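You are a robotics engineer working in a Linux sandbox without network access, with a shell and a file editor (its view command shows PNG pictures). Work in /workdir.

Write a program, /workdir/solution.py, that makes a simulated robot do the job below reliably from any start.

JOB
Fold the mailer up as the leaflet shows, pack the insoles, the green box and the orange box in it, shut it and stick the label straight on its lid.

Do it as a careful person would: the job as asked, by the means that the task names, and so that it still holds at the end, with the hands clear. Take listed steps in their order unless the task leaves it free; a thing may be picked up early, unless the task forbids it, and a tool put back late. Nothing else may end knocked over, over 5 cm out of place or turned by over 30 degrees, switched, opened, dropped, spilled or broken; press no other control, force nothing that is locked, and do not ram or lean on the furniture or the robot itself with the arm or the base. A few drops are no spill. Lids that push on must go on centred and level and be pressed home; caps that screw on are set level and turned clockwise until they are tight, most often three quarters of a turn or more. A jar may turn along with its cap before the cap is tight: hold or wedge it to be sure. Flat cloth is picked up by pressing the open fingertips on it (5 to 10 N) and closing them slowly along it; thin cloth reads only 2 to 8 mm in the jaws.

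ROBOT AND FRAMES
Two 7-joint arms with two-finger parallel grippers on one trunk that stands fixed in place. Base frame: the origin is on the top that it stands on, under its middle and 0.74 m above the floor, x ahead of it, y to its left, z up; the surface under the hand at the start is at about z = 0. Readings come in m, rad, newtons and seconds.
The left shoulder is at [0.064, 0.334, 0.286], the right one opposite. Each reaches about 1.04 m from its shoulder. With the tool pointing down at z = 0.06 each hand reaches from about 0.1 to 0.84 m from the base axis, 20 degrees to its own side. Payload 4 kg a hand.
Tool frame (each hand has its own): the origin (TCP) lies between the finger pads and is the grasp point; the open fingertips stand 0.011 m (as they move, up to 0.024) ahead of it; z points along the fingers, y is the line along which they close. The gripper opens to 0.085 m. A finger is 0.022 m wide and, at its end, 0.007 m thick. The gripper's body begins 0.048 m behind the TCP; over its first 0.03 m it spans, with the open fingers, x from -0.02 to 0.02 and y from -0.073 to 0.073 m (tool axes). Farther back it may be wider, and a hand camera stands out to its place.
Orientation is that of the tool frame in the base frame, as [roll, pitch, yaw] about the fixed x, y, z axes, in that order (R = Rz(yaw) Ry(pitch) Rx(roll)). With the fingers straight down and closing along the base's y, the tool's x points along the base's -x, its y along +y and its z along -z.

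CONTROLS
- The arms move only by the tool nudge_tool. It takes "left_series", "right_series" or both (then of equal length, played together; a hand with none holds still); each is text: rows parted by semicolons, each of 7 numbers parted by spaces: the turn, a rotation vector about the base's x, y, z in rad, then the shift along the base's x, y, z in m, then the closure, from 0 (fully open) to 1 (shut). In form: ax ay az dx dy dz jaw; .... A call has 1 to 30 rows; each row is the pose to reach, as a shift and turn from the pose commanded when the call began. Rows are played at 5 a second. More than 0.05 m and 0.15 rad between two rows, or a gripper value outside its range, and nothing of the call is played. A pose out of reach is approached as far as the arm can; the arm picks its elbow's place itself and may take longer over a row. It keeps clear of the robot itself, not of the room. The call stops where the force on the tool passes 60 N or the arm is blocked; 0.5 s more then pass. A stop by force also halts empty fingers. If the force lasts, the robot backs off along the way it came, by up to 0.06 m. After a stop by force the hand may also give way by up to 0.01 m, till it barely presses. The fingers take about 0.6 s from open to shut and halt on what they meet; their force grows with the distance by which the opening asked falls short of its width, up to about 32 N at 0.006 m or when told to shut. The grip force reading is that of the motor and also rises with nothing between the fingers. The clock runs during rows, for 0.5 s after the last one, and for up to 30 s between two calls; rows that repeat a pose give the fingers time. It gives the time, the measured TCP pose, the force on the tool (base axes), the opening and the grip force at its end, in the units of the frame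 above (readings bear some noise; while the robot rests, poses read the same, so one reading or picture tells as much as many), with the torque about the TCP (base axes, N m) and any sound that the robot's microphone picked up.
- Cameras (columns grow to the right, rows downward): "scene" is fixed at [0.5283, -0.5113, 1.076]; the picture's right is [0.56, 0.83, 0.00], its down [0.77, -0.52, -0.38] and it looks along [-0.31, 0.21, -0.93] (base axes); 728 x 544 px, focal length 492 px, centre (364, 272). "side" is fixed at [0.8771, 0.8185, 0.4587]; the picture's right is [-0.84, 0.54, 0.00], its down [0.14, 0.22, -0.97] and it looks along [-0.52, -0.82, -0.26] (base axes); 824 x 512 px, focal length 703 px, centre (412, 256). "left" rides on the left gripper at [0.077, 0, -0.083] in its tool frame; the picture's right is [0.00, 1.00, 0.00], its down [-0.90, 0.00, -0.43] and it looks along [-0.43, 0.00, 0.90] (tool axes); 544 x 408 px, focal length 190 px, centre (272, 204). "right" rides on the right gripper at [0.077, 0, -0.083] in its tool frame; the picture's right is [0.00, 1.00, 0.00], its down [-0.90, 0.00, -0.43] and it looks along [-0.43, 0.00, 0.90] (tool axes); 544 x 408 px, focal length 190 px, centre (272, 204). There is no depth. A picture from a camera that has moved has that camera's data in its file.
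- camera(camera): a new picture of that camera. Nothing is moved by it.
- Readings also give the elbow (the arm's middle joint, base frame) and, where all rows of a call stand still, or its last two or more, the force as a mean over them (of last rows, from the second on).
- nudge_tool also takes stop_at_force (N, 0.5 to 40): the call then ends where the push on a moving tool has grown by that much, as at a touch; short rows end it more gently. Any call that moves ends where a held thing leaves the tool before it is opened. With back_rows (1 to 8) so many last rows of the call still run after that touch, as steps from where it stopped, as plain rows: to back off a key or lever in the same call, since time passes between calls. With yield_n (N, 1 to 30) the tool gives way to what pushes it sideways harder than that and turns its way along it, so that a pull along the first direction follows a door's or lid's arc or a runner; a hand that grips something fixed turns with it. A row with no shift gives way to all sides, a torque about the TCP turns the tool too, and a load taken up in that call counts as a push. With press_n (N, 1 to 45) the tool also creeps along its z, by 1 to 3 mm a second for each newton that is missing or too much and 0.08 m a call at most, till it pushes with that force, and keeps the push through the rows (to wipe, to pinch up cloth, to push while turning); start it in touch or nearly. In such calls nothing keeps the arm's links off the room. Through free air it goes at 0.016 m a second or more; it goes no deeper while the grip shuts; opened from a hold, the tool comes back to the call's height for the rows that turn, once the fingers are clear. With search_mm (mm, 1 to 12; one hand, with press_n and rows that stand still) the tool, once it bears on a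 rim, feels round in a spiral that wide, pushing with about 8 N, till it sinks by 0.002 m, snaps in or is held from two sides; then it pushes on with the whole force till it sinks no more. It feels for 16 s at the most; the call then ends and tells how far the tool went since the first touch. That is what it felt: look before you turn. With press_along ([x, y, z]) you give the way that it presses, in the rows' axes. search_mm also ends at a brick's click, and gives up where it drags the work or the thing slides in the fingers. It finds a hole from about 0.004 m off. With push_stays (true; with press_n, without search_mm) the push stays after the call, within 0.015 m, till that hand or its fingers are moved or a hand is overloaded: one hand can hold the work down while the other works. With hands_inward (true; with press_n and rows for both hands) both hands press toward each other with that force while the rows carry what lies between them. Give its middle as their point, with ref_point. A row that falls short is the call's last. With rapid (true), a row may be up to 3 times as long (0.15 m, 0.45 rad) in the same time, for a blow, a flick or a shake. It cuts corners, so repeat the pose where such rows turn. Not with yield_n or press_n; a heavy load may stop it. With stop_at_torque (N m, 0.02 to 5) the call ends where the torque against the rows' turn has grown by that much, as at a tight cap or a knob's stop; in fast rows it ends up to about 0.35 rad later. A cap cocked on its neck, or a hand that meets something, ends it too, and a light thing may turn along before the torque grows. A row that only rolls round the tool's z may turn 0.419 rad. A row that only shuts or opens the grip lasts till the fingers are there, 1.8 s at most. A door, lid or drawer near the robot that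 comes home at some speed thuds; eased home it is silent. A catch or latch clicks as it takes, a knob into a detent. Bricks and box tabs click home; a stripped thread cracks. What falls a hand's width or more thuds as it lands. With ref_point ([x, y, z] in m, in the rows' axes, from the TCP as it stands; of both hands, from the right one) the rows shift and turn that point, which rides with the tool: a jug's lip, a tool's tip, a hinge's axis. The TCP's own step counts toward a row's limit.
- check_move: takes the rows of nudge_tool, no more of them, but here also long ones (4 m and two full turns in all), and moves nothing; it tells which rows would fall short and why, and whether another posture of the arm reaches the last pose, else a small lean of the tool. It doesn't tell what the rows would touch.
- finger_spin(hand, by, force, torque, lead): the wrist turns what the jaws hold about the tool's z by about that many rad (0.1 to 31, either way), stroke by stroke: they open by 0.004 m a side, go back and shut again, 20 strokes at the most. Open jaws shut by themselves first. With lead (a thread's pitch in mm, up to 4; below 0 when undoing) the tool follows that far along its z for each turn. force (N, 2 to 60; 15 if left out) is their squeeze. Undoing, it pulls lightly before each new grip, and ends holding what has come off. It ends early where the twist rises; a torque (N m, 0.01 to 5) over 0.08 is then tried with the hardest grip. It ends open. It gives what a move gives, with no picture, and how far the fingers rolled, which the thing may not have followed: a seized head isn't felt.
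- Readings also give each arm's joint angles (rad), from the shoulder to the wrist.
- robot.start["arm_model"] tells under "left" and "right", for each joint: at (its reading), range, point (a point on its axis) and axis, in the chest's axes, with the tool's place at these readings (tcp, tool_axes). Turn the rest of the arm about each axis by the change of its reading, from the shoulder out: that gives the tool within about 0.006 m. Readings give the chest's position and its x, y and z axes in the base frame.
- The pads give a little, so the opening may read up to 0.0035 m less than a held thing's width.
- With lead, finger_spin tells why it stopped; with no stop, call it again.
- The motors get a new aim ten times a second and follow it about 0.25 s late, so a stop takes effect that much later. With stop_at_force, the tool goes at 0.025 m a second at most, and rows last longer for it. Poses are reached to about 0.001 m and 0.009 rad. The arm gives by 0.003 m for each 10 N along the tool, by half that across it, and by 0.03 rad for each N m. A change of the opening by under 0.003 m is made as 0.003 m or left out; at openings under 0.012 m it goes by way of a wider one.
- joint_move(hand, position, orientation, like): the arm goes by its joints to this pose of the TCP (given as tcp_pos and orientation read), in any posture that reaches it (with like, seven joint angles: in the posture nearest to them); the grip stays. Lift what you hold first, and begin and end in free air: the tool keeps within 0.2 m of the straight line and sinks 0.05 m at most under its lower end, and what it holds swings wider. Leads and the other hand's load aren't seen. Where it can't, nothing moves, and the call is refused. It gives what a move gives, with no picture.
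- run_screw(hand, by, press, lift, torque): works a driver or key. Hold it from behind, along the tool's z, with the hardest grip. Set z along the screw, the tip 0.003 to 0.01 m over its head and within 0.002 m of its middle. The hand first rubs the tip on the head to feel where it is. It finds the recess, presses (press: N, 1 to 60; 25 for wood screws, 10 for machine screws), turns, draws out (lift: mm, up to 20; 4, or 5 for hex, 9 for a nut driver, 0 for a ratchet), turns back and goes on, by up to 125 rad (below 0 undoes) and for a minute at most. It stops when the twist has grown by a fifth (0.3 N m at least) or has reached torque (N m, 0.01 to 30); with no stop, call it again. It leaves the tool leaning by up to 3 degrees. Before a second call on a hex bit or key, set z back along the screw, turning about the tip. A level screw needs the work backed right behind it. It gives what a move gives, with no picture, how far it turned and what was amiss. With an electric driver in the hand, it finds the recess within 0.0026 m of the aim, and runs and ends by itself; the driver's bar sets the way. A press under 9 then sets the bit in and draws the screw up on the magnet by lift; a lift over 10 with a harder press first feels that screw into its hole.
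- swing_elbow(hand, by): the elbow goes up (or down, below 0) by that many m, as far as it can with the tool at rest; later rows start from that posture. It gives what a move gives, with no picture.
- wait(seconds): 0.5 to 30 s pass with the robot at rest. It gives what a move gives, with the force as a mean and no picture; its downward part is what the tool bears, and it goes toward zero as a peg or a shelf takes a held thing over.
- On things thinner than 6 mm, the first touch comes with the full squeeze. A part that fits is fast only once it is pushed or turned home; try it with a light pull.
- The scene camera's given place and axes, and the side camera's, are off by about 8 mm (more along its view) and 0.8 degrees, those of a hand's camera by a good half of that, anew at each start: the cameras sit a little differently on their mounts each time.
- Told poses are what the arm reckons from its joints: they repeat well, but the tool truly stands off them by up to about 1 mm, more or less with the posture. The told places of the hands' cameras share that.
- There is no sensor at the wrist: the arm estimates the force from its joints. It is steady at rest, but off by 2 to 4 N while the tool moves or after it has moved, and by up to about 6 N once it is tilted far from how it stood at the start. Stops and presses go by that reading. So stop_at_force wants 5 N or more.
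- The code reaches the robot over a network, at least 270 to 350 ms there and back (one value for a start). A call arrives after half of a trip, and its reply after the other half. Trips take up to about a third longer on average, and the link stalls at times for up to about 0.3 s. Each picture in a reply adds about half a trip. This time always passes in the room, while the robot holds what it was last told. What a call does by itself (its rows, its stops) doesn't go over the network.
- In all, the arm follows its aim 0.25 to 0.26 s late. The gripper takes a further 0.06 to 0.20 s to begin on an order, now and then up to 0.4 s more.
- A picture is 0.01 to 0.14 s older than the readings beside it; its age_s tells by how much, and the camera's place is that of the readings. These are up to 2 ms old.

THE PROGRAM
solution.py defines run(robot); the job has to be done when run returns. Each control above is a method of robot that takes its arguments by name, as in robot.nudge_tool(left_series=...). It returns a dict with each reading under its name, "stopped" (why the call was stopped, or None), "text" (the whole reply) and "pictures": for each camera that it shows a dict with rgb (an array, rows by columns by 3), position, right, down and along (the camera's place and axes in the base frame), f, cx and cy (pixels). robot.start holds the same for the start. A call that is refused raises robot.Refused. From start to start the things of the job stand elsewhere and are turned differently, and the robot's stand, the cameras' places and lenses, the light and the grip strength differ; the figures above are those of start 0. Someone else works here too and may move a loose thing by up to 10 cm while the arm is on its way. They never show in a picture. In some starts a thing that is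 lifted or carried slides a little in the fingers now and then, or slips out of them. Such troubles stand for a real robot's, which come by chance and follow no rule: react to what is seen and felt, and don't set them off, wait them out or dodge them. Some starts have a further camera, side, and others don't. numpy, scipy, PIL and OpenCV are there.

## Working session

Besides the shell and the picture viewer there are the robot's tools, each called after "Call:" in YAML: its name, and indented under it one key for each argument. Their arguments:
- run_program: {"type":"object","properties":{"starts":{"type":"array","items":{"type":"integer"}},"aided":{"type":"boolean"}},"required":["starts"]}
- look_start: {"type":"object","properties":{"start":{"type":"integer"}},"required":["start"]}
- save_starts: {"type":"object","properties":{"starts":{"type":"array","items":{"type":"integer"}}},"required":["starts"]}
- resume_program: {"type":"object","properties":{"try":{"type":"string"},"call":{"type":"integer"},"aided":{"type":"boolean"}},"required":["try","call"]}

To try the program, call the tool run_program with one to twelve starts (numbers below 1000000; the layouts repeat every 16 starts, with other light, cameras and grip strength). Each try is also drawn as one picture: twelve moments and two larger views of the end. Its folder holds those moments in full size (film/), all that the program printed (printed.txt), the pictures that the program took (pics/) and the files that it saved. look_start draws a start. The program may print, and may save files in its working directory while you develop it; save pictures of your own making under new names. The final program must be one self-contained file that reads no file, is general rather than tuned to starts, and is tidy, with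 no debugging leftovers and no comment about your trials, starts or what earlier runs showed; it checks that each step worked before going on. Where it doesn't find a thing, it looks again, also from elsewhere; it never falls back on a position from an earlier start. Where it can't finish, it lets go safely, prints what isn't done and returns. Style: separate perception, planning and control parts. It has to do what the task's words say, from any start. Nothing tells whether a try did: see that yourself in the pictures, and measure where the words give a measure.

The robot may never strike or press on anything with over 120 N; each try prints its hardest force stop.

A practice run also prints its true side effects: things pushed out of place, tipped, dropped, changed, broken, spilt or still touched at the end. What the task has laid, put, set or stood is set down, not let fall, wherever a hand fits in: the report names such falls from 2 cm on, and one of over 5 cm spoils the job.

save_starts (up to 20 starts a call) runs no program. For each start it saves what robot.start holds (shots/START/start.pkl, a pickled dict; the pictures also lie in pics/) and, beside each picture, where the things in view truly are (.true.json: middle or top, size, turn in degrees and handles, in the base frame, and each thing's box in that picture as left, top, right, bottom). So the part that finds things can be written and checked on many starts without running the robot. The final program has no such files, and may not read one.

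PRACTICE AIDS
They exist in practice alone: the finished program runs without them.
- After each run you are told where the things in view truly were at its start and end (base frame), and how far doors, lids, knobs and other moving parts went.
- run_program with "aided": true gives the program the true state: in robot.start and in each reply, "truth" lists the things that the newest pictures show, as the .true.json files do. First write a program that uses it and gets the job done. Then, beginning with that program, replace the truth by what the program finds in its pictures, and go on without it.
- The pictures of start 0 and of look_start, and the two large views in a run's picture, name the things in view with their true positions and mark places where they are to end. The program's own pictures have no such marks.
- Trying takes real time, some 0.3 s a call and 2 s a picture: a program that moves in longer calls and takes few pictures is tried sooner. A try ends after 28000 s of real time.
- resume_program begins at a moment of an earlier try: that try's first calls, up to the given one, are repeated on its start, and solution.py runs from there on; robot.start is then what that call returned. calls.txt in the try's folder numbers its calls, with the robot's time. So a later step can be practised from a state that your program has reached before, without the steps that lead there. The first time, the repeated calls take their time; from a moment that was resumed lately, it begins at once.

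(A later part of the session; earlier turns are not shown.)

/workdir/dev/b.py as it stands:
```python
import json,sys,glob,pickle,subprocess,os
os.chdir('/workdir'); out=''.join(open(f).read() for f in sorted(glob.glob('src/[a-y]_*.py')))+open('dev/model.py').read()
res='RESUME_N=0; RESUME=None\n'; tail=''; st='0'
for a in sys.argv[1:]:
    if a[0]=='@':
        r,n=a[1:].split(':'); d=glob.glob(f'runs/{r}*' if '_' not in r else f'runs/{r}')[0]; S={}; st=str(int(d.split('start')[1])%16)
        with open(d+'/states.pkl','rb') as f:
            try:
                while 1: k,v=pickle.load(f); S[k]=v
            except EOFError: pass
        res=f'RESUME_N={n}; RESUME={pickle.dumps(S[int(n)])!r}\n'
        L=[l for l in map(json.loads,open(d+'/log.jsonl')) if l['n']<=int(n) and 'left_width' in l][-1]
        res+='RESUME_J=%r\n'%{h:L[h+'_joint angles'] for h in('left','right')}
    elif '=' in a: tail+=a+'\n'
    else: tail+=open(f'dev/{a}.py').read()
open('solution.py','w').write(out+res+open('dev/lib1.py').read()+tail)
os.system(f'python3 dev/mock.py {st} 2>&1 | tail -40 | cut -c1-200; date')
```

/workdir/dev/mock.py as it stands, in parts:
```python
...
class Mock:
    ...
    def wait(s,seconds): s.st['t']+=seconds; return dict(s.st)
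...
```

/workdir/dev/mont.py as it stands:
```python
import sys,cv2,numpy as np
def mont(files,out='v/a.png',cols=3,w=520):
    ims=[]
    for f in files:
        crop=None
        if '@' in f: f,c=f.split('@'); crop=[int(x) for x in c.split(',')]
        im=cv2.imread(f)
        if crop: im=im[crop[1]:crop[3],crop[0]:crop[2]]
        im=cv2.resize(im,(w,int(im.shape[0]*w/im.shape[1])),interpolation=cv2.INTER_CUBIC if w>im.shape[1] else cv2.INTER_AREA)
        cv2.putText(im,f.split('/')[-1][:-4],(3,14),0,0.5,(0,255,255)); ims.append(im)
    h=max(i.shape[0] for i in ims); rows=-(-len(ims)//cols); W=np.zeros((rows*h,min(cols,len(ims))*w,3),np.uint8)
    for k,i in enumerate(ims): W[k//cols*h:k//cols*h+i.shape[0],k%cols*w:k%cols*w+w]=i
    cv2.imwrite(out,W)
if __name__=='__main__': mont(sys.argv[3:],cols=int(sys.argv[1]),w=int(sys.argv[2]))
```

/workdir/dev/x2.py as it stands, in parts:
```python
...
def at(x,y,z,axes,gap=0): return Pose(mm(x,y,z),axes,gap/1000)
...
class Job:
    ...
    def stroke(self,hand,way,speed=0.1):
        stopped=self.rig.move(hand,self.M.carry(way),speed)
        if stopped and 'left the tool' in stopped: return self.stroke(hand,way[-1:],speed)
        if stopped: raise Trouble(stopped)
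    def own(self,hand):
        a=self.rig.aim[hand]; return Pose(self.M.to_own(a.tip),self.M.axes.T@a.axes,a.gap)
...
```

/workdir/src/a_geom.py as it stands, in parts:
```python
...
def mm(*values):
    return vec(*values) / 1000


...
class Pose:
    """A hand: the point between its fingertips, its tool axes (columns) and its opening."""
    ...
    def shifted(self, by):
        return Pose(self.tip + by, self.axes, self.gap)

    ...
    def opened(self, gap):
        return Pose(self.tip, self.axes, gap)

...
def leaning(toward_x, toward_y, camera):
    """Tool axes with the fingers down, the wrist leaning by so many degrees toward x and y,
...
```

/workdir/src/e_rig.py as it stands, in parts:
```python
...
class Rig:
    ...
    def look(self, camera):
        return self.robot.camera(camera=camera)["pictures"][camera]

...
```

Call:
resume_program:
  try: "037_start0"
  call: 60
  aided: true

```text
start 0: the program ran to its end; ended at 182 s after 14 calls; force stops 0; side effects: order box is still touched; order box front is still touched; picture: runs/040_start0/film.png
truly, at the start (base frame, m): mailer middle [0.221, -0.22, 0.002], turned 96.0 degrees; insoles middle [0.16, -0.588, 0.017], turned -103.0 degrees; mailer inside top [0.217, -0.221, 0.003], turned 96.0 degrees; green box middle [0.081, -0.571, 0.017], turned -103.0 degrees; orange box middle [-0.002, -0.552, 0.017], turned -103.0 degrees; label middle [0.225, 0.164, 0.075], turned 73.0 degrees; work t-shirt middle [-0.052, -0.832, 0.048], its own corners (two of the hem, then the upper outer ends) [[-0.061, -0.738, 0.008], [-0.033, -0.842, 0.006], [-0.181, -0.751, 0.016], [0.007, -0.763, 0.005]], the middle of its top edge [-0.085, -0.942, 0.008], 12% lying open; mailer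 right front ear middle [0.288, -0.102, 0.002], turned to -0.0 degrees (shut 90.0, open 0.0); laundry tub middle [-0.075, -0.84, 0.043], turned -180.0 degrees; mailer right inner wall middle [0.202, -0.03, 0.002], turned to -0.0 degrees (shut 90.0, open 0.0); mailer right wall top middle [0.206, -0.063, 0.002], turned to -0.0 degrees (shut 90.0, open 0.0); mailer right outer wall middle [0.209, -0.097, 0.002], turned to -0.0 degrees (shut 90.0, open 0.0); mailer front wall middle [0.3, -0.212, 0.002], turned to 0.0 degrees (shut 90.0, open 0.0); label feeder middle [0.178, 0.179, 0.038], turned 73.0 degrees; goods board middle [0.086, -0.572, 0.005], turned -103.0 degrees; mailer right back ear middle [0.133, -0.117, 0.002], turned to 0.0 degrees (shut 90.0, open 0.0)
truly, at the end (base frame, m): mailer middle [0.285, -0.158, 0.002], turned 89.0 degrees; insoles middle [0.16, -0.588, 0.017], turned -103.0 degrees; mailer inside top [0.281, -0.158, 0.003], turned 89.0 degrees; green box middle [0.081, -0.571, 0.017], turned -103.0 degrees; orange box middle [-0.002, -0.552, 0.017], turned -103.0 degrees; label middle [0.225, 0.164, 0.075], turned 73.0 degrees; mailer left front ear middle [0.335, -0.27, 0.031], turned to -9.4 degrees (shut 90.0, open 0.0); mailer front wall middle [0.334, -0.159, 0.032], turned to 90.0 degrees (shut 90.0, open 0.0); mailer right lid wing middle [0.236, -0.053, 0.11], turned to 1.3 degrees (shut 90.0, open 0.0); mailer right wall top middle [0.286, -0.068, 0.064], turned to 76.6 degrees (shut 90.0, open 0.0); mailer left outer wall middle [0.282, -0.282, 0.002], turned to 0.8 degrees (shut 90.0, open 0.0); mailer tuck flap middle [0.243, -0.157, 0.182], turned to 23.1 degrees (shut 90.0, open 0.0); mailer right inner wall middle [0.286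, -0.072, 0.035], turned to 102.5 degrees (shut 90.0, open 0.0); mailer lid middle [0.233, -0.157, 0.11], turned to 0.8 degrees (shut 90.0, open 0.0); mailer right outer wall middle [0.286, -0.065, 0.032], turned to 89.7 degrees (shut 90.0, open 0.0); mailer back wall middle [0.235, -0.157, 0.032], turned to 88.4 degrees (shut 90.0, open 0.0)
truly, parts that move: mailer right front ear turns from 90 (shut) to 0 (open) degrees: -0 at the start, -0 to 92.4 on the way, 90 at the end; mailer right inner wall turns from 90 (shut) to 0 (open) degrees: -0 at the start, -0 to 110.7 on the way, 102.5 at the end; mailer right wall top turns from 90 (shut) to 0 (open) degrees: -0 at the start, -0 to 99.1 on the way, 76.6 at the end; mailer right outer wall turns from 90 (shut) to 0 (open) degrees: -0 at the start, -0 to 90.5 on the way, 89.7 at the end; mailer front wall turns from 90 (shut) to 0 (open) degrees: 0 at the start, 0 to 90.2 on the way, 90 at the end; mailer right back ear turns from 90 (shut) to 0 (open) degrees: 0 at the start, 0 to 90.5 on the way, 90 at the end; mailer left front ear turns from 90 (shut) to 0 (open) degrees: -9.3 at the start, -9.4 to -9.3 on the way, -9.4 at the end; mailer right lid wing turns from 90 (shut) to 0 (open) degrees: 1.4 at the start, 1.3 to 1.4 on the way, 1.3 at the end
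[61] t1 t161 M(284,-158,2|89|0) F=90 B=90 Ef+=92 Eb+=89 O+=84 T+=3 I+=27 Ef-=-9 |r F(-1,-2,16) e(-0,0,3) |r w2.9 
[62] t1 t164 O+=90 T+=98 I+=42 |l F(1,-1,4) e(-0,-0,2) |r F(0,-1,10) e(-0,0,3) 
[63] t1 t166 I+=55 
  STOP 64 stopped in row 1 (left hand): the held thing left the tool; the commanded pose is now the measured one
[64] t1 t169 Ef+=90 T+=88 I+=74 |l w20.0 |r F(-1,-1,4) e(0,0,0) 
[66] t1 t171 T+=82 I+=86 
[67] t1 t173 T+=74 I+=98 
[68] t1 t174 T+=71 |l F(-5,-1,3) e(-1,0,1) |l w15.1 
[69] t1 t175 T+=74 |l w13.5 
[70] t1 t176 I+=101 
[71] t1 t178 B=88 T+=69 I+=111 |l F(3,-1,8) e(0,-0,3) |l w9.1 
[72] t1 t179 T+=74 I+=106 |l F(6,0,12) e(1,-1,5) |l w10.9 
[74] end t182 M(285,-158,2|89|0) F=90 B=88 K=23 O+=90 T+=77 I+=103 Ef-=-9 |l w40.3
```

```bash
cd /workdir && python3 - <<'E'
import json,re
for l in open('/workdir/runs/040_start0/log.jsonl'):
    d=json.loads(l)
    if d['n']>=70: print(d['n'],[x for x in d['text'].split('\n') if not re.match(r'(left|right)_|chest|t:',x)], [k for k in d if not re.match(r'(left|right)_|chest',k)])
T=d['truth']
print([t for t in T if 'right inner' in t['name']])
E
cat > dev/x3.py <<'E'
def t1(j,s=1):
    worker='left'; W=leaning(0,-10,-Y)
    j.stroke(worker,[at(s*83,-3,80,W)]*3)
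    for z in (66,62,58,54,50): j.stroke(worker,[at(s*83,-3,z,W)],0.03)
    j.rig.wait(4)
    j.stroke(worker,[at(s*83,-3,100,W)]); j.rig.wait(4)
E
python3 dev/b.py x2 x3 @040:74 'DO="t1(j)"'
```

```text
70 ["left joints allow a turn about the tool's z of: [4.887, -2.967]"] ['stopped', 'text', 't', "left joints allow a turn about the tool's z of", 'truth', 'call', 'n']
71 ["left joints allow a turn about the tool's z of: [4.887, -2.967]"] ['stopped', 'text', 't', "left joints allow a turn about the tool's z of", 'truth', 'call', 'n']
72 ["left joints allow a turn about the tool's z of: [4.887, -2.967]"] ['stopped', 'text', 't', "left joints allow a turn about the tool's z of", 'truth', 'call', 'n']
73 ['taken'] ['stopped', 'text', 'taken', 'truth', 'call', 'n']
74 ["left joints allow a turn about the tool's z of: [5.061, -2.967]"] ['stopped', 'text', 't', "left joints allow a turn about the tool's z of", 'truth', 'call', 'n']
[{'name': 'mailer right inner wall', 'centre': [0.286, -0.072, 0.035], 'handles': [[0.286, -0.072, 0.012]], 'moves': 'turns', 'axis': [1.0, -0.02, 0.0], 'pivot': [0.286, -0.071, 0.064], 'now': 102.6, 'shut_open': [90.0, 0.0]}]
mock ok, t 17
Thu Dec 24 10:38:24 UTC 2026
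```

Call:
resume_program:
  try: "040_start0"
  call: 74
  aided: true

```text
start 0: the program ran to its end; ended at 200 s after 9 calls; force stops 0; side effects: order box is still touched; order box front is still touched; picture: runs/041_start0/film.png
truly, at the start (base frame, m): mailer middle [0.221, -0.22, 0.002], turned 96.0 degrees; insoles middle [0.16, -0.588, 0.017], turned -103.0 degrees; mailer inside top [0.217, -0.221, 0.003], turned 96.0 degrees; green box middle [0.081, -0.571, 0.017], turned -103.0 degrees; orange box middle [-0.002, -0.552, 0.017], turned -103.0 degrees; label middle [0.225, 0.164, 0.075], turned 73.0 degrees; work t-shirt middle [-0.052, -0.832, 0.048], its own corners (two of the hem, then the upper outer ends) [[-0.061, -0.738, 0.008], [-0.033, -0.842, 0.006], [-0.181, -0.751, 0.016], [0.007, -0.763, 0.005]], the middle of its top edge [-0.085, -0.942, 0.008], 12% lying open; mailer right front ear middle [0.288, -0.102, 0.002], turned to -0.0 degrees (shut 90.0, open 0.0); laundry tub middle [-0.075, -0.84, 0.043], turned -180.0 degrees; mailer right inner wall middle [0.202, -0.03, 0.002], turned to -0.0 degrees (shut 90.0, open 0.0); mailer right wall top middle [0.206, -0.063, 0.002], turned to -0.0 degrees (shut 90.0, open 0.0); mailer right outer wall middle [0.209, -0.097, 0.002], turned to -0.0 degrees (shut 90.0, open 0.0); mailer front wall middle [0.3, -0.212, 0.002], turned to 0.0 degrees (shut 90.0, open 0.0); label feeder middle [0.178, 0.179, 0.038], turned 73.0 degrees; goods board middle [0.086, -0.572, 0.005], turned -103.0 degrees; mailer right back ear middle [0.133, -0.117, 0.002], turned to 0.0 degrees (shut 90.0, open 0.0)
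truly, at the end (base frame, m): mailer middle [0.285, -0.158, 0.002], turned 89.0 degrees; insoles middle [0.16, -0.588, 0.017], turned -103.0 degrees; mailer inside top [0.281, -0.158, 0.003], turned 89.0 degrees; green box middle [0.081, -0.571, 0.017], turned -103.0 degrees; orange box middle [-0.002, -0.552, 0.017], turned -103.0 degrees; label middle [0.225, 0.164, 0.075], turned 73.0 degrees; mailer left front ear middle [0.335, -0.27, 0.031], turned to -9.4 degrees (shut 90.0, open 0.0); mailer front wall middle [0.334, -0.159, 0.032], turned to 90.1 degrees (shut 90.0, open 0.0); mailer right wall top middle [0.286, -0.068, 0.062], turned to 94.6 degrees (shut 90.0, open 0.0); mailer right lid wing middle [0.236, -0.053, 0.11], turned to 1.3 degrees (shut 90.0, open 0.0); mailer left outer wall middle [0.282, -0.282, 0.002], turned to 0.8 degrees (shut 90.0, open 0.0); mailer right inner wall middle [0.286, -0.072, 0.032], turned to 84.8 degrees (shut 90.0, open 0.0); mailer right outer wall middle [0.286, -0.065, 0.032], turned to 89.6 degrees (shut 90.0, open 0.0); mailer right front ear middle [0.314, -0.068, 0.031], turned to 89.4 degrees (shut 90.0, open 0.0); mailer right back ear middle [0.258, -0.067, 0.031], turned to 89.4 degrees (shut 90.0, open 0.0); mailer lid middle [0.233, -0.157, 0.11], turned to 0.4 degrees (shut 90.0, open 0.0)
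truly, parts that move: mailer right front ear turns from 90 (shut) to 0 (open) degrees: -0 at the start, -0 to 92.4 on the way, 89.4 at the end; mailer right inner wall turns from 90 (shut) to 0 (open) degrees: -0 at the start, -0 to 110.7 on the way, 84.8 at the end; mailer right wall top turns from 90 (shut) to 0 (open) degrees: -0 at the start, -0 to 99.1 on the way, 94.6 at the end; mailer right outer wall turns from 90 (shut) to 0 (open) degrees: -0 at the start, -0 to 90.5 on the way, 89.6 at the end; mailer front wall turns from 90 (shut) to 0 (open) degrees: 0 at the start, 0 to 90.2 on the way, 90.1 at the end; mailer right back ear turns from 90 (shut) to 0 (open) degrees: 0 at the start, 0 to 90.5 on the way, 89.4 at the end; mailer left front ear turns from 90 (shut) to 0 (open) degrees: -9.3 at the start, -9.4 to -9.3 on the way, -9.4 at the end; mailer right lid wing turns from 90 (shut) to 0 (open) degrees: 1.4 at the start, 1.3 to 1.4 on the way, 1.3 at the end
[75] t1 t183 M(284,-158,2|89|0) F=90 Ef+=89 Eb+=89 O+=90 T+=77 I+=102 Ef-=-9 |r F(-1,-1,5) e(0,0,0) |r w2.9 
  TXT 77 heard: click
[77] t1 t186 T+=81 I+=98 
[78] t1 t187 |l F(-5,1,2) e(-2,-0,2) 
[79] t1 t188 T+=86 I+=94 |l F(-3,1,8) e(-2,-0,6) 
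[80] t1 t189 T+=95 I+=85 |l F(-2,1,15) e(-3,0,9) 
[83] end t200 M(285,-158,2|89|0) F=90 Ef+=89 Eb+=89 O+=90 T+=95 I+=85 Ef-=-9 |r F(-0,0,4) e(0,-0,0)
```

```bash
cd /workdir
cat > dev/x3.py <<'E'
def t1(j,s=1):
    worker='left'
    def Q(x,z,lean,gap):
        W=leaning(s*lean,-10,-Y); out=W[:,1]*np.sign(W[0,1]*s)
        return Pose(mm(s*x,-3,z)+out*gap/2000,W,gap/1000)
    for way in ([(100,80,35,0),(100,80,35,22),(100,80,35,22)],[(88,75.5,35,22),(81.5,74,33,22),(75.7,68.8,25,22),(73,60.7,12,22),(73,51,3,22),(73,45,-2,22),(72,38,-6,22)],[(76.5,38.5,-3,18),(80,39.5,3,14.5),(83,41,11,11)],[(89,40,8,0)]*2,[(89.5,40,0,0)],[(91,38,-8,0)],[(92.5,37,-16,0)],[(94,36,-22,0)]):
        j.stroke(worker,[Q(*b) for b in way],0.03)
    p=Q(83.5,42,0,12); j.rig.look('right')
    j.stroke(worker,[j.own(worker).opened(0.04)]*2+[p.opened(0.04).shifted(0.08*Z)])
E
python3 dev/b.py x2 x3 @037:60 'DO="t1(j)"'
```

```text
CLOSE ['t1:555'] 0.008 0.03
CLOSE ['t1:557'] 0.009 0.03
mock ok, t 15
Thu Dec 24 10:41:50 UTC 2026
```

```bash
cd /workdir && sed -i 's/,\[(94,36,-22,0)\]/,[(92.5,32,-16,0)]/' dev/x3.py && python3 dev/b.py x2 x3 @037:60 'DO="t1(j)"'
```

```text
mock ok, t 15
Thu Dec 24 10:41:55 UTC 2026
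```

Call:
resume_program:
  try: "037_start0"
  call: 60
  aided: true

```text
start 0: the program ran to its end; ended at 175 s after 10 calls; force stops 0; side effects: order box is still touched; order box front is still touched; picture: runs/042_start0/film.png
truly, at the start (base frame, m): mailer middle [0.221, -0.22, 0.002], turned 96.0 degrees; insoles middle [0.16, -0.588, 0.017], turned -103.0 degrees; mailer inside top [0.217, -0.221, 0.003], turned 96.0 degrees; green box middle [0.081, -0.571, 0.017], turned -103.0 degrees; orange box middle [-0.002, -0.552, 0.017], turned -103.0 degrees; label middle [0.225, 0.164, 0.075], turned 73.0 degrees; work t-shirt middle [-0.052, -0.832, 0.048], its own corners (two of the hem, then the upper outer ends) [[-0.061, -0.738, 0.008], [-0.033, -0.842, 0.006], [-0.181, -0.751, 0.016], [0.007, -0.763, 0.005]], the middle of its top edge [-0.085, -0.942, 0.008], 12% lying open; mailer right front ear middle [0.288, -0.102, 0.002], turned to -0.0 degrees (shut 90.0, open 0.0); laundry tub middle [-0.075, -0.84, 0.043], turned -180.0 degrees; mailer right inner wall middle [0.202, -0.03, 0.002], turned to -0.0 degrees (shut 90.0, open 0.0); mailer right wall top middle [0.206, -0.063, 0.002], turned to -0.0 degrees (shut 90.0, open 0.0); mailer right outer wall middle [0.209, -0.097, 0.002], turned to -0.0 degrees (shut 90.0, open 0.0); mailer front wall middle [0.3, -0.212, 0.002], turned to 0.0 degrees (shut 90.0, open 0.0); label feeder middle [0.178, 0.179, 0.038], turned 73.0 degrees; goods board middle [0.086, -0.572, 0.005], turned -103.0 degrees; mailer right back ear middle [0.133, -0.117, 0.002], turned to 0.0 degrees (shut 90.0, open 0.0)
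truly, at the end (base frame, m): mailer middle [0.285, -0.157, 0.002], turned 89.0 degrees; insoles middle [0.16, -0.588, 0.017], turned -103.0 degrees; mailer inside top [0.281, -0.157, 0.003], turned 89.0 degrees; green box middle [0.081, -0.571, 0.017], turned -103.0 degrees; orange box middle [-0.002, -0.552, 0.017], turned -103.0 degrees; label middle [0.225, 0.164, 0.075], turned 73.0 degrees; mailer left front ear middle [0.335, -0.269, 0.03], turned to -9.4 degrees (shut 90.0, open 0.0); mailer front wall middle [0.334, -0.158, 0.032], turned to 90.2 degrees (shut 90.0, open 0.0); mailer right lid wing middle [0.234, -0.052, 0.11], turned to 1.4 degrees (shut 90.0, open 0.0); mailer right inner wall middle [0.286, -0.052, 0.072], turned to 43.8 degrees (shut 90.0, open 0.0); mailer left outer wall middle [0.283, -0.281, 0.002], turned to 0.2 degrees (shut 90.0, open 0.0); mailer right wall top middle [0.287, -0.027, 0.053], turned to 51.9 degrees (shut 90.0, open 0.0); mailer tuck flap middle [0.241, -0.157, 0.182], turned to 23.0 degrees (shut 90.0, open 0.0); mailer lid middle [0.232, -0.157, 0.11], turned to 0.8 degrees (shut 90.0, open 0.0); mailer back wall middle [0.235, -0.156, 0.032], turned to 87.8 degrees (shut 90.0, open 0.0); mailer left wall top middle [0.282, -0.315, 0.002], turned to -0.9 degrees (shut 90.0, open 0.0)
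truly, parts that move: mailer right front ear turns from 90 (shut) to 0 (open) degrees: -0 at the start, -0 to 92.4 on the way, 90.4 at the end; mailer right inner wall turns from 90 (shut) to 0 (open) degrees: -0 at the start, -0 to 78.7 on the way, 43.8 at the end; mailer right wall top turns from 90 (shut) to 0 (open) degrees: -0 at the start, -0 to 99.1 on the way, 51.9 at the end; mailer right outer wall turns from 90 (shut) to 0 (open) degrees: -0 at the start, -0 to 90.5 on the way, 90.4 at the end; mailer front wall turns from 90 (shut) to 0 (open) degrees: 0 at the start, 0 to 90.2 on the way, 90.2 at the end; mailer right back ear turns from 90 (shut) to 0 (open) degrees: 0 at the start, 0 to 90.5 on the way, 90.1 at the end; mailer left front ear turns from 90 (shut) to 0 (open) degrees: -9.3 at the start, -9.4 to -9.3 on the way, -9.4 at the end; mailer right lid wing turns from 90 (shut) to 0 (open) degrees: 1.4 at the start, 1.4 to 1.4 on the way, 1.4 at the end
[61] t1 t161 M(284,-158,2|89|0) F=90 B=90 Ef+=92 Eb+=89 O+=84 T+=3 I+=27 Ef-=-9 |r F(-1,-2,16) e(-0,0,3) |r w2.9 
[62] t1 t165 O+=90 T+=99 I+=51 |l F(4,1,6) e(1,-1,3) |l w23.1 
[63] t1 t166 Ef+=89 T+=91 I+=72 |l w16.1 |r F(-1,-1,11) e(-0,0,3) 
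[64] t1 t168 |l w16.1 
[66] t1 t170 T+=86 I+=77 |l F(-2,1,11) e(-2,-0,6) |l w17.2 
[67] t1 t171 |l F(0,3,16) e(-3,-0,9) |l w19.5 
[68] t1 t172 |l F(3,4,26) e(-3,-0,14) 
[70] end t175 M(285,-157,2|89|0) F=90 B=88 K=23 T+=52 I+=44 Ef-=-9 |l w40.0 |r F(-0,-1,16) e(0,-0,3)
```

```bash
cd /workdir && ls runs/042_start0/pics runs/040_start0/pics; python3 dev/lg.py 042 61-70 O+ T+ I+ Ef+ Eb+ B l; python3 dev/lg.py 040 62-72 O+ T+ I+ Ef+ Eb+ l; python3 dev/mont.py 2 800 runs/042_start0/pics/*right.png runs/040_start0/pics/*right.png
```

```text
runs/040_start0/pics:
087_side.json
087_side.png
102_right.json
102_right.png

runs/042_start0/pics:
087_side.json
087_side.png
097_right.json
097_right.png
61 nudge t161 O+=83.7 T+=3.1 I+=27.0 Ef+=92.4 Eb+=88.9 B=90.2 l(124,-7,94) 
62 nudge t165 O+=90.4 T+=99.1 I+=51.0 Ef+=92.3 Eb+=90.1 B=90.1 l(82,-9,66) 
63 nudge t166 O+=89.0 T+=91.4 I+=71.9 Ef+=89.4 Eb+=89.4 B=90.1 l(92,-8,65) 
64 nudge t168 O+=89.0 T+=91.2 I+=72.1 Ef+=89.4 Eb+=89.4 B=90.1 l(91,-8,65) 
65 nudge t169 O+=89.0 T+=90.9 I+=72.5 Ef+=89.4 Eb+=89.4 B=90.1 l(89,-8,67) 
66 nudge t170 O+=90.4 T+=86.2 I+=77.3 Ef+=90.1 Eb+=90.0 B=90.1 l(84,-8,68) 
67 nudge t171 O+=90.4 T+=85.8 I+=78.0 Ef+=90.3 Eb+=90.1 B=90.1 l(82,-8,68) 
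68 nudge t172 O+=90.4 T+=85.4 I+=78.5 Ef+=90.4 Eb+=90.1 B=90.1 l(82,-8,68) 
69 camer t0 O+=90.4 T+=85.3 I+=78.7 Ef+=90.4 Eb+=90.1 B=90.1 
70 nudge t175 T+=51.9 I+=43.8 B=87.8 l(89,-6,145) 
62 nudge t164 O+=89.5 T+=98.1 I+=41.9 Ef+=92.4 Eb+=89.4 l(84,-8,71) 
63 nudge t166 O+=90.4 T+=99.1 I+=55.3 Ef+=91.9 Eb+=90.1 l(81,-8,58) 
64 nudge t169 O+=90.4 T+=88.4 I+=74.1 Ef+=90.5 Eb+=90.0 l(84,-8,58) 
65 nudge t170 O+=90.4 T+=88.4 I+=74.1 Ef+=90.5 Eb+=90.0 l(84,-8,58) 
66 nudge t171 O+=89.0 T+=81.8 I+=85.7 Ef+=89.4 Eb+=89.4 l(89,-7,58) 
67 nudge t173 O+=89.3 T+=74.0 I+=98.0 Ef+=89.4 Eb+=89.4 l(92,-8,59) 
68 nudge t174 O+=89.2 T+=70.9 I+=99.2 Ef+=89.4 Eb+=89.4 l(93,-8,58) 
69 nudge t175 O+=89.3 T+=73.8 I+=98.4 Ef+=89.4 Eb+=89.4 l(91,-8,59) 
70 nudge t176 O+=89.4 T+=72.4 I+=100.9 Ef+=89.4 Eb+=89.4 l(89,-8,59) 
71 nudge t178 O+=90.0 T+=69.4 I+=110.7 Ef+=89.5 Eb+=89.5 l(90,-8,59) 
72 nudge t179 O+=90.4 T+=74.3 I+=105.9 Ef+=90.0 Eb+=90.0 l(88,-8,59) 
```

View /workdir/v/a.png

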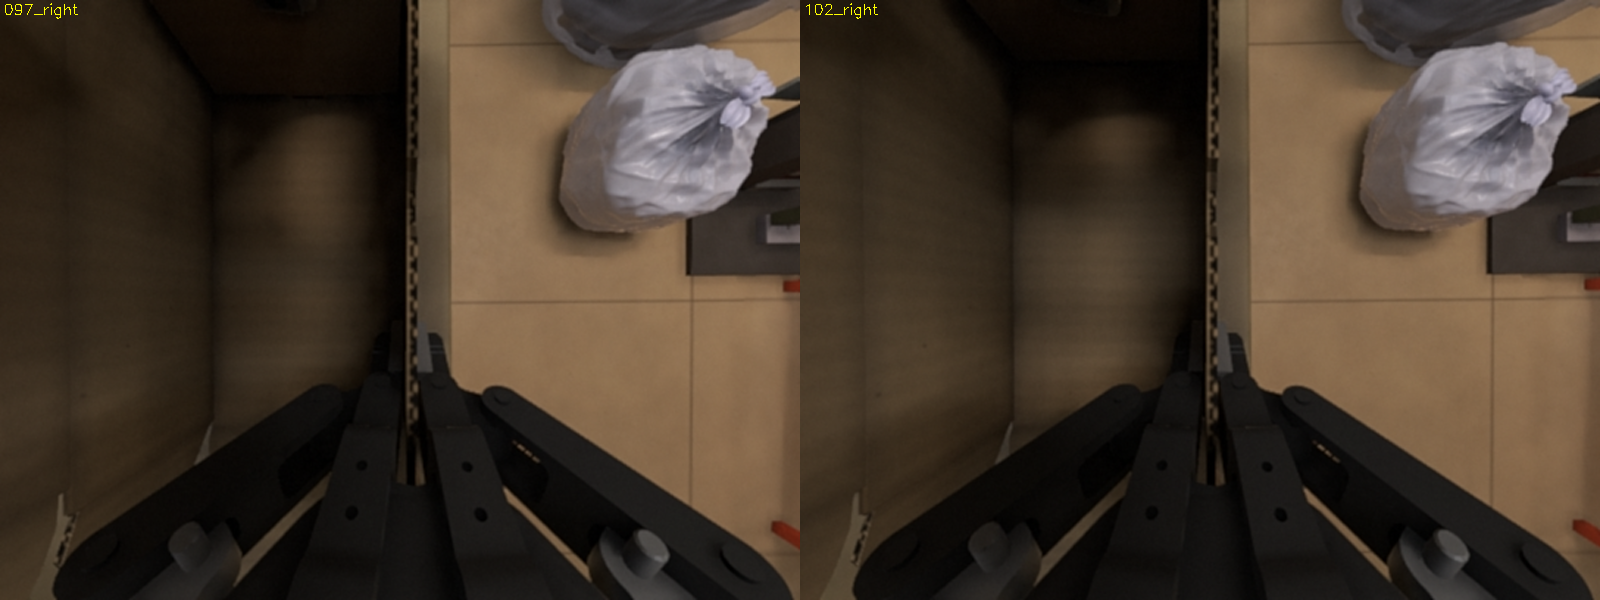

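```bash
cd /workdir && cat > dev/x3.py <<'E'
def t1(j,s=1):
    worker='left'
    def Q(x,z,lean,gap):
        W=leaning(s*lean,-10,-Y); out=W[:,1]*np.sign(W[0,1]*s)
        return Pose(mm(s*x,-3,z)+out*gap/2000,W,gap/1000)
    for way in ([(100,80,35,0),(100,80,35,22),(100,80,35,22)],[(88,75.5,35,22),(81.5,74,33,22),(75.7,68.8,25,22),(73,60.7,12,22),(73,51,3,22),(73,45,-2,22),(75,40,-14,22)],[(87,39,-14,0)]*3,[(87,39,-11,0),(87,39.5,-8,0),(87.5,40,-5,0)],[(88,40,-2,0),(89,40.5,1,0),(89,41,4,0)],[(89.5,41,0,0)],[(90,40,-4,0),(91,39,-8,0)],[(92,38,-12,0),(92.5,37,-16,0)],[(92.5,32,-16,0)]):
        j.stroke(worker,[Q(*b) for b in way],0.03)
    p=Q(83.5,42,0,12)
    j.stroke(worker,[j.own(worker).opened(0.04)]*2+[p.opened(0.04).shifted(0.08*Z)])
E
python3 dev/b.py x2 x3 @037:60 'DO="t1(j)"'
```

```text
mock ok, t 17
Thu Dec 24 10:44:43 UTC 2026
```

Call:
resume_program:
  try: "037_start0"
  call: 60
  aided: true

```text
start 0: the program ran to its end; ended at 177 s after 10 calls; force stops 0; side effects: order box is still touched; order box front is still touched; picture: runs/043_start0/film.png
truly, at the start (base frame, m): mailer middle [0.221, -0.22, 0.002], turned 96.0 degrees; insoles middle [0.16, -0.588, 0.017], turned -103.0 degrees; mailer inside top [0.217, -0.221, 0.003], turned 96.0 degrees; green box middle [0.081, -0.571, 0.017], turned -103.0 degrees; orange box middle [-0.002, -0.552, 0.017], turned -103.0 degrees; label middle [0.225, 0.164, 0.075], turned 73.0 degrees; work t-shirt middle [-0.052, -0.832, 0.048], its own corners (two of the hem, then the upper outer ends) [[-0.061, -0.738, 0.008], [-0.033, -0.842, 0.006], [-0.181, -0.751, 0.016], [0.007, -0.763, 0.005]], the middle of its top edge [-0.085, -0.942, 0.008], 12% lying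 open; mailer right front ear middle [0.288, -0.102, 0.002], turned to -0.0 degrees (shut 90.0, open 0.0); laundry tub middle [-0.075, -0.84, 0.043], turned -180.0 degrees; mailer right inner wall middle [0.202, -0.03, 0.002], turned to -0.0 degrees (shut 90.0, open 0.0); mailer right wall top middle [0.206, -0.063, 0.002], turned to -0.0 degrees (shut 90.0, open 0.0); mailer right outer wall middle [0.209, -0.097, 0.002], turned to -0.0 degrees (shut 90.0, open 0.0); mailer front wall middle [0.3, -0.212, 0.002], turned to 0.0 degrees (shut 90.0, open 0.0); label feeder middle [0.178, 0.179, 0.038], turned 73.0 degrees; goods board middle [0.086, -0.572, 0.005], turned -103.0 degrees; mailer right back ear middle [0.133, -0.117, 0.002], turned to 0.0 degrees (shut 90.0, open 0.0)
truly, at the end (base frame, m): mailer middle [0.285, -0.158, 0.002], turned 89.0 degrees; insoles middle [0.16, -0.588, 0.017], turned -103.0 degrees; mailer inside top [0.281, -0.158, 0.003], turned 89.0 degrees; green box middle [0.081, -0.571, 0.017], turned -103.0 degrees; orange box middle [-0.002, -0.552, 0.017], turned -103.0 degrees; label middle [0.225, 0.164, 0.075], turned 73.0 degrees; mailer left front ear middle [0.336, -0.269, 0.03], turned to -9.4 degrees (shut 90.0, open 0.0); mailer front wall middle [0.334, -0.158, 0.032], turned to 90.3 degrees (shut 90.0, open 0.0); mailer right lid wing middle [0.237, -0.053, 0.11], turned to 1.4 degrees (shut 90.0, open 0.0); mailer right wall top middle [0.286, -0.067, 0.063], turned to 92.4 degrees (shut 90.0, open 0.0); mailer left outer wall middle [0.283, -0.282, 0.002], turned to 0.2 degrees (shut 90.0, open 0.0); mailer tuck flap middle [0.243, -0.157, 0.183], turned to 21.3 degrees (shut 90.0, open 0.0); mailer lid middle [0.235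, -0.157, 0.11], turned to -1.4 degrees (shut 90.0, open 0.0); mailer right inner wall middle [0.286, -0.071, 0.033], turned to 86.9 degrees (shut 90.0, open 0.0); mailer right outer wall middle [0.286, -0.064, 0.032], turned to 89.6 degrees (shut 90.0, open 0.0); mailer back wall middle [0.236, -0.157, 0.032], turned to 89.9 degrees (shut 90.0, open 0.0)
truly, parts that move: mailer right front ear turns from 90 (shut) to 0 (open) degrees: -0 at the start, -0 to 95.6 on the way, 90 at the end; mailer right inner wall turns from 90 (shut) to 0 (open) degrees: -0 at the start, -0 to 113.4 on the way, 86.9 at the end; mailer right wall top turns from 90 (shut) to 0 (open) degrees: -0 at the start, -0 to 99.2 on the way, 92.4 at the end; mailer right outer wall turns from 90 (shut) to 0 (open) degrees: -0 at the start, -0 to 90.6 on the way, 89.6 at the end; mailer front wall turns from 90 (shut) to 0 (open) degrees: 0 at the start, 0 to 90.3 on the way, 90.3 at the end; mailer right back ear turns from 90 (shut) to 0 (open) degrees: 0 at the start, 0 to 95.6 on the way, 90 at the end; mailer left front ear turns from 90 (shut) to 0 (open) degrees: -9.3 at the start, -9.4 to -9.3 on the way, -9.4 at the end; mailer right lid wing turns from 90 (shut) to 0 (open) degrees: 1.4 at the start, 1.4 to 1.4 on the way, 1.4 at the end
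[61] t1 t161 M(284,-158,2|89|0) F=90 B=90 Ef+=92 Eb+=89 O+=84 T+=3 I+=27 Ef-=-9 |r F(0,-1,9) e(-0,0,3) |r w2.9 
[62] t1 t165 O+=90 T+=99 I+=52 |l F(3,1,6) e(0,-1,4) |l w23.7 
[63] t1 t167 Ef+=96 Eb+=96 T+=93 I+=68 |l F(7,2,16) e(1,-1,7) |l w19.5 
[64] t1 t169 T+=77 I+=90 |l F(6,1,12) e(0,-1,7) |l w14.3 
[65] t1 t170 Ef+=90 Eb+=90 T+=66 I+=113 |l w9.9 
[66] t1 t171 T+=70 I+=110 |r F(-3,-1,13) e(-1,0,3) 
  TXT 67 heard: click
[67] t1 t172 T+=80 I+=100 |l w11.2 
[68] t1 t174 T+=94 I+=87 |l F(5,2,18) e(-1,-1,9) |l w13.5 
[69] t1 t175 |l F(7,3,26) e(-1,-1,14) 
[70] end t177 M(285,-158,2|89|0) F=90 B=90 K=21 O+=90 T+=92 I+=87 Ef-=-9 |l w40.0 |r F(-0,-2,11) e(0,-0,3)
```

```bash
cd /workdir
cat dev/lay.py; python3 dev/lay.py; ls v
```

```text
import json,numpy as np,cv2
def things(n):
    T={}
    for c in('scene','side','left','right'):
        for t in json.load(open(f'/workdir/shots/{n}/pics/000_{c}.true.json'))['things']: T[t['name']]=t
    return T
if __name__=='__main__':
  W=np.full((4*300,4*400,3),255,np.uint8)
  half=[(90,-109),(109,-106),(134,-91),(134,-52),(154,-50),(219,-43),(219,43),(154,50),(134,52),(134,91),(109,106),(82,112),(118,131),(133,151),(133,180),(82,197),(77,259)]
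  out=np.array(half+[(-x,y) for x,y in half[::-1]])/1000
  for n in range(16):
    T=things(n); f=lambda k:(f"{T[k]['centre'][0]:.3f},{T[k]['centre'][1]:.3f},{T[k]['yaw']:.0f}" if k in T else '-')
    print(n,'M',f('mailer'),'feeder',f('label feeder'),'label',f('label'),'board',f('goods board'),[k for k in T if not any(w in k for w in('mailer','label','box','insoles','board'))])
    px=lambda P:np.int32(np.c_[n%4*400+230+P[:,1]*250,n//4*300+110+P[:,0]*250])
    for k,t in T.items():
        if 'size' in t and 'centre' in t:
            a=np.radians(t['yaw']); R=np.array([[np.cos(a),-np.sin(a)],[np.sin(a),np.cos(a)]])
            P=(out if k=='mailer' else np.array([[1,1],[1,-1],[-1,-1],[-1,1]])*np.array(t['size'][:2])/2)@R.T+t['centre'][:2]
            cv2.polylines(W,[px(P)],True,(0,0,200) if k=='mailer' else (0,0,0))
    for c in((.06,.33),(.06,-.33),(0,0)): cv2.circle(W,tuple(px(np.array([c]))[0]),12,(200,0,0))
    cv2.putText(W,str(n),(n%4*400+5,n//4*300+20),0,0.6,(0,0,0))
  cv2.imwrite('v/a.png',W)
0 M 0.221,-0.220,96 feeder 0.178,0.179,73 label 0.225,0.164,73 board 0.086,-0.572,-103 ['work t-shirt', 'laundry tub']
1 M 0.157,-0.172,106 feeder - label 0.107,0.163,62 board 0.173,-0.553,-173 ['work t-shirt', 'laundry tub']
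2 M 0.194,-0.166,98 feeder - label 0.150,0.129,86 board 0.205,-0.623,180 ['work t-shirt', 'laundry tub']
3 M 0.228,-0.204,115 feeder - label 0.202,0.146,61 board 0.218,-0.636,1 ['work t-shirt', 'laundry tub']
4 M 0.222,-0.276,87 feeder - label 0.204,0.139,88 board 0.157,-0.601,68 ['work t-shirt', 'laundry tub']
5 M 0.187,-0.134,55 feeder 0.150,0.147,88 label 0.200,0.146,88 board 0.231,-0.558,-14 []
6 M 0.216,-0.170,72 feeder 0.202,0.170,103 label 0.250,0.181,103 board 0.242,-0.535,-180 []
7 M 0.197,-0.252,80 feeder - label 0.187,0.048,81 board 0.072,-0.626,96 ['work t-shirt', 'laundry tub']
8 M 0.103,0.165,-75 feeder 0.197,-0.105,-65 label 0.152,-0.126,-65 board - ['work t-shirt']
9 M 0.208,-0.274,117 feeder - label 0.201,0.096,104 board 0.170,-0.620,92 ['work t-shirt', 'laundry tub']
10 M 0.211,-0.173,65 feeder - label 0.179,0.145,99 board - []
11 M 0.221,-0.190,127 feeder - label 0.228,0.147,83 board 0.127,-0.569,78 ['work t-shirt', 'laundry tub']
12 M 0.223,-0.235,81 feeder - label 0.194,0.050,75 board 0.240,-0.639,-177 ['work t-shirt']
13 M 0.214,-0.193,73 feeder - label 0.189,0.149,75 board 0.201,-0.645,178 ['work t-shirt', 'laundry tub']
14 M 0.222,-0.173,75 feeder 0.131,0.096,105 label 0.179,0.109,105 board 0.151,-0.587,94 ['work t-shirt']
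15 M 0.152,-0.175,79 feeder - label 0.108,0.165,115 board 0.067,-0.571,87 ['work t-shirt', 'laundry tub']
a.png
b.png
sc0.png
sc1.png
sc2.png
sc3.png
```

```bash
cd /workdir && ls dev src runs | head -100
```

```text
dev:
b.py
b.sh
e1.py
e2.py
e3.py
e4.py
e5.py
kin.py
lay.py
lg.py
lib0.py
lib1.py
mock.py
model.py
mont.py
vis.py
x0.py
x1.py
x2.py
x3.py

runs:
002_start0
003_start14
004_start0
005_start0
006_start0
007_start0
008_start0
009_start0
010_start0
011_start0
011_start16
011_start32
012_start0
013_start0
014_start0
015_start0
016_start0
017_start0
018_start0
019_start0
020_start0
021_start0
022_start0
023_start0
024_start0
025_start0
026_start0
027_start0
028_start0
029_start0
030_start0
031_start0
032_start0
033_start0
034_start0
035_start0
036_start0
037_start0
038_start0
039_start0
040_start0
041_start0
042_start0
043_start0

src:
a_geom.py
b_kin.py
e_rig.py
```

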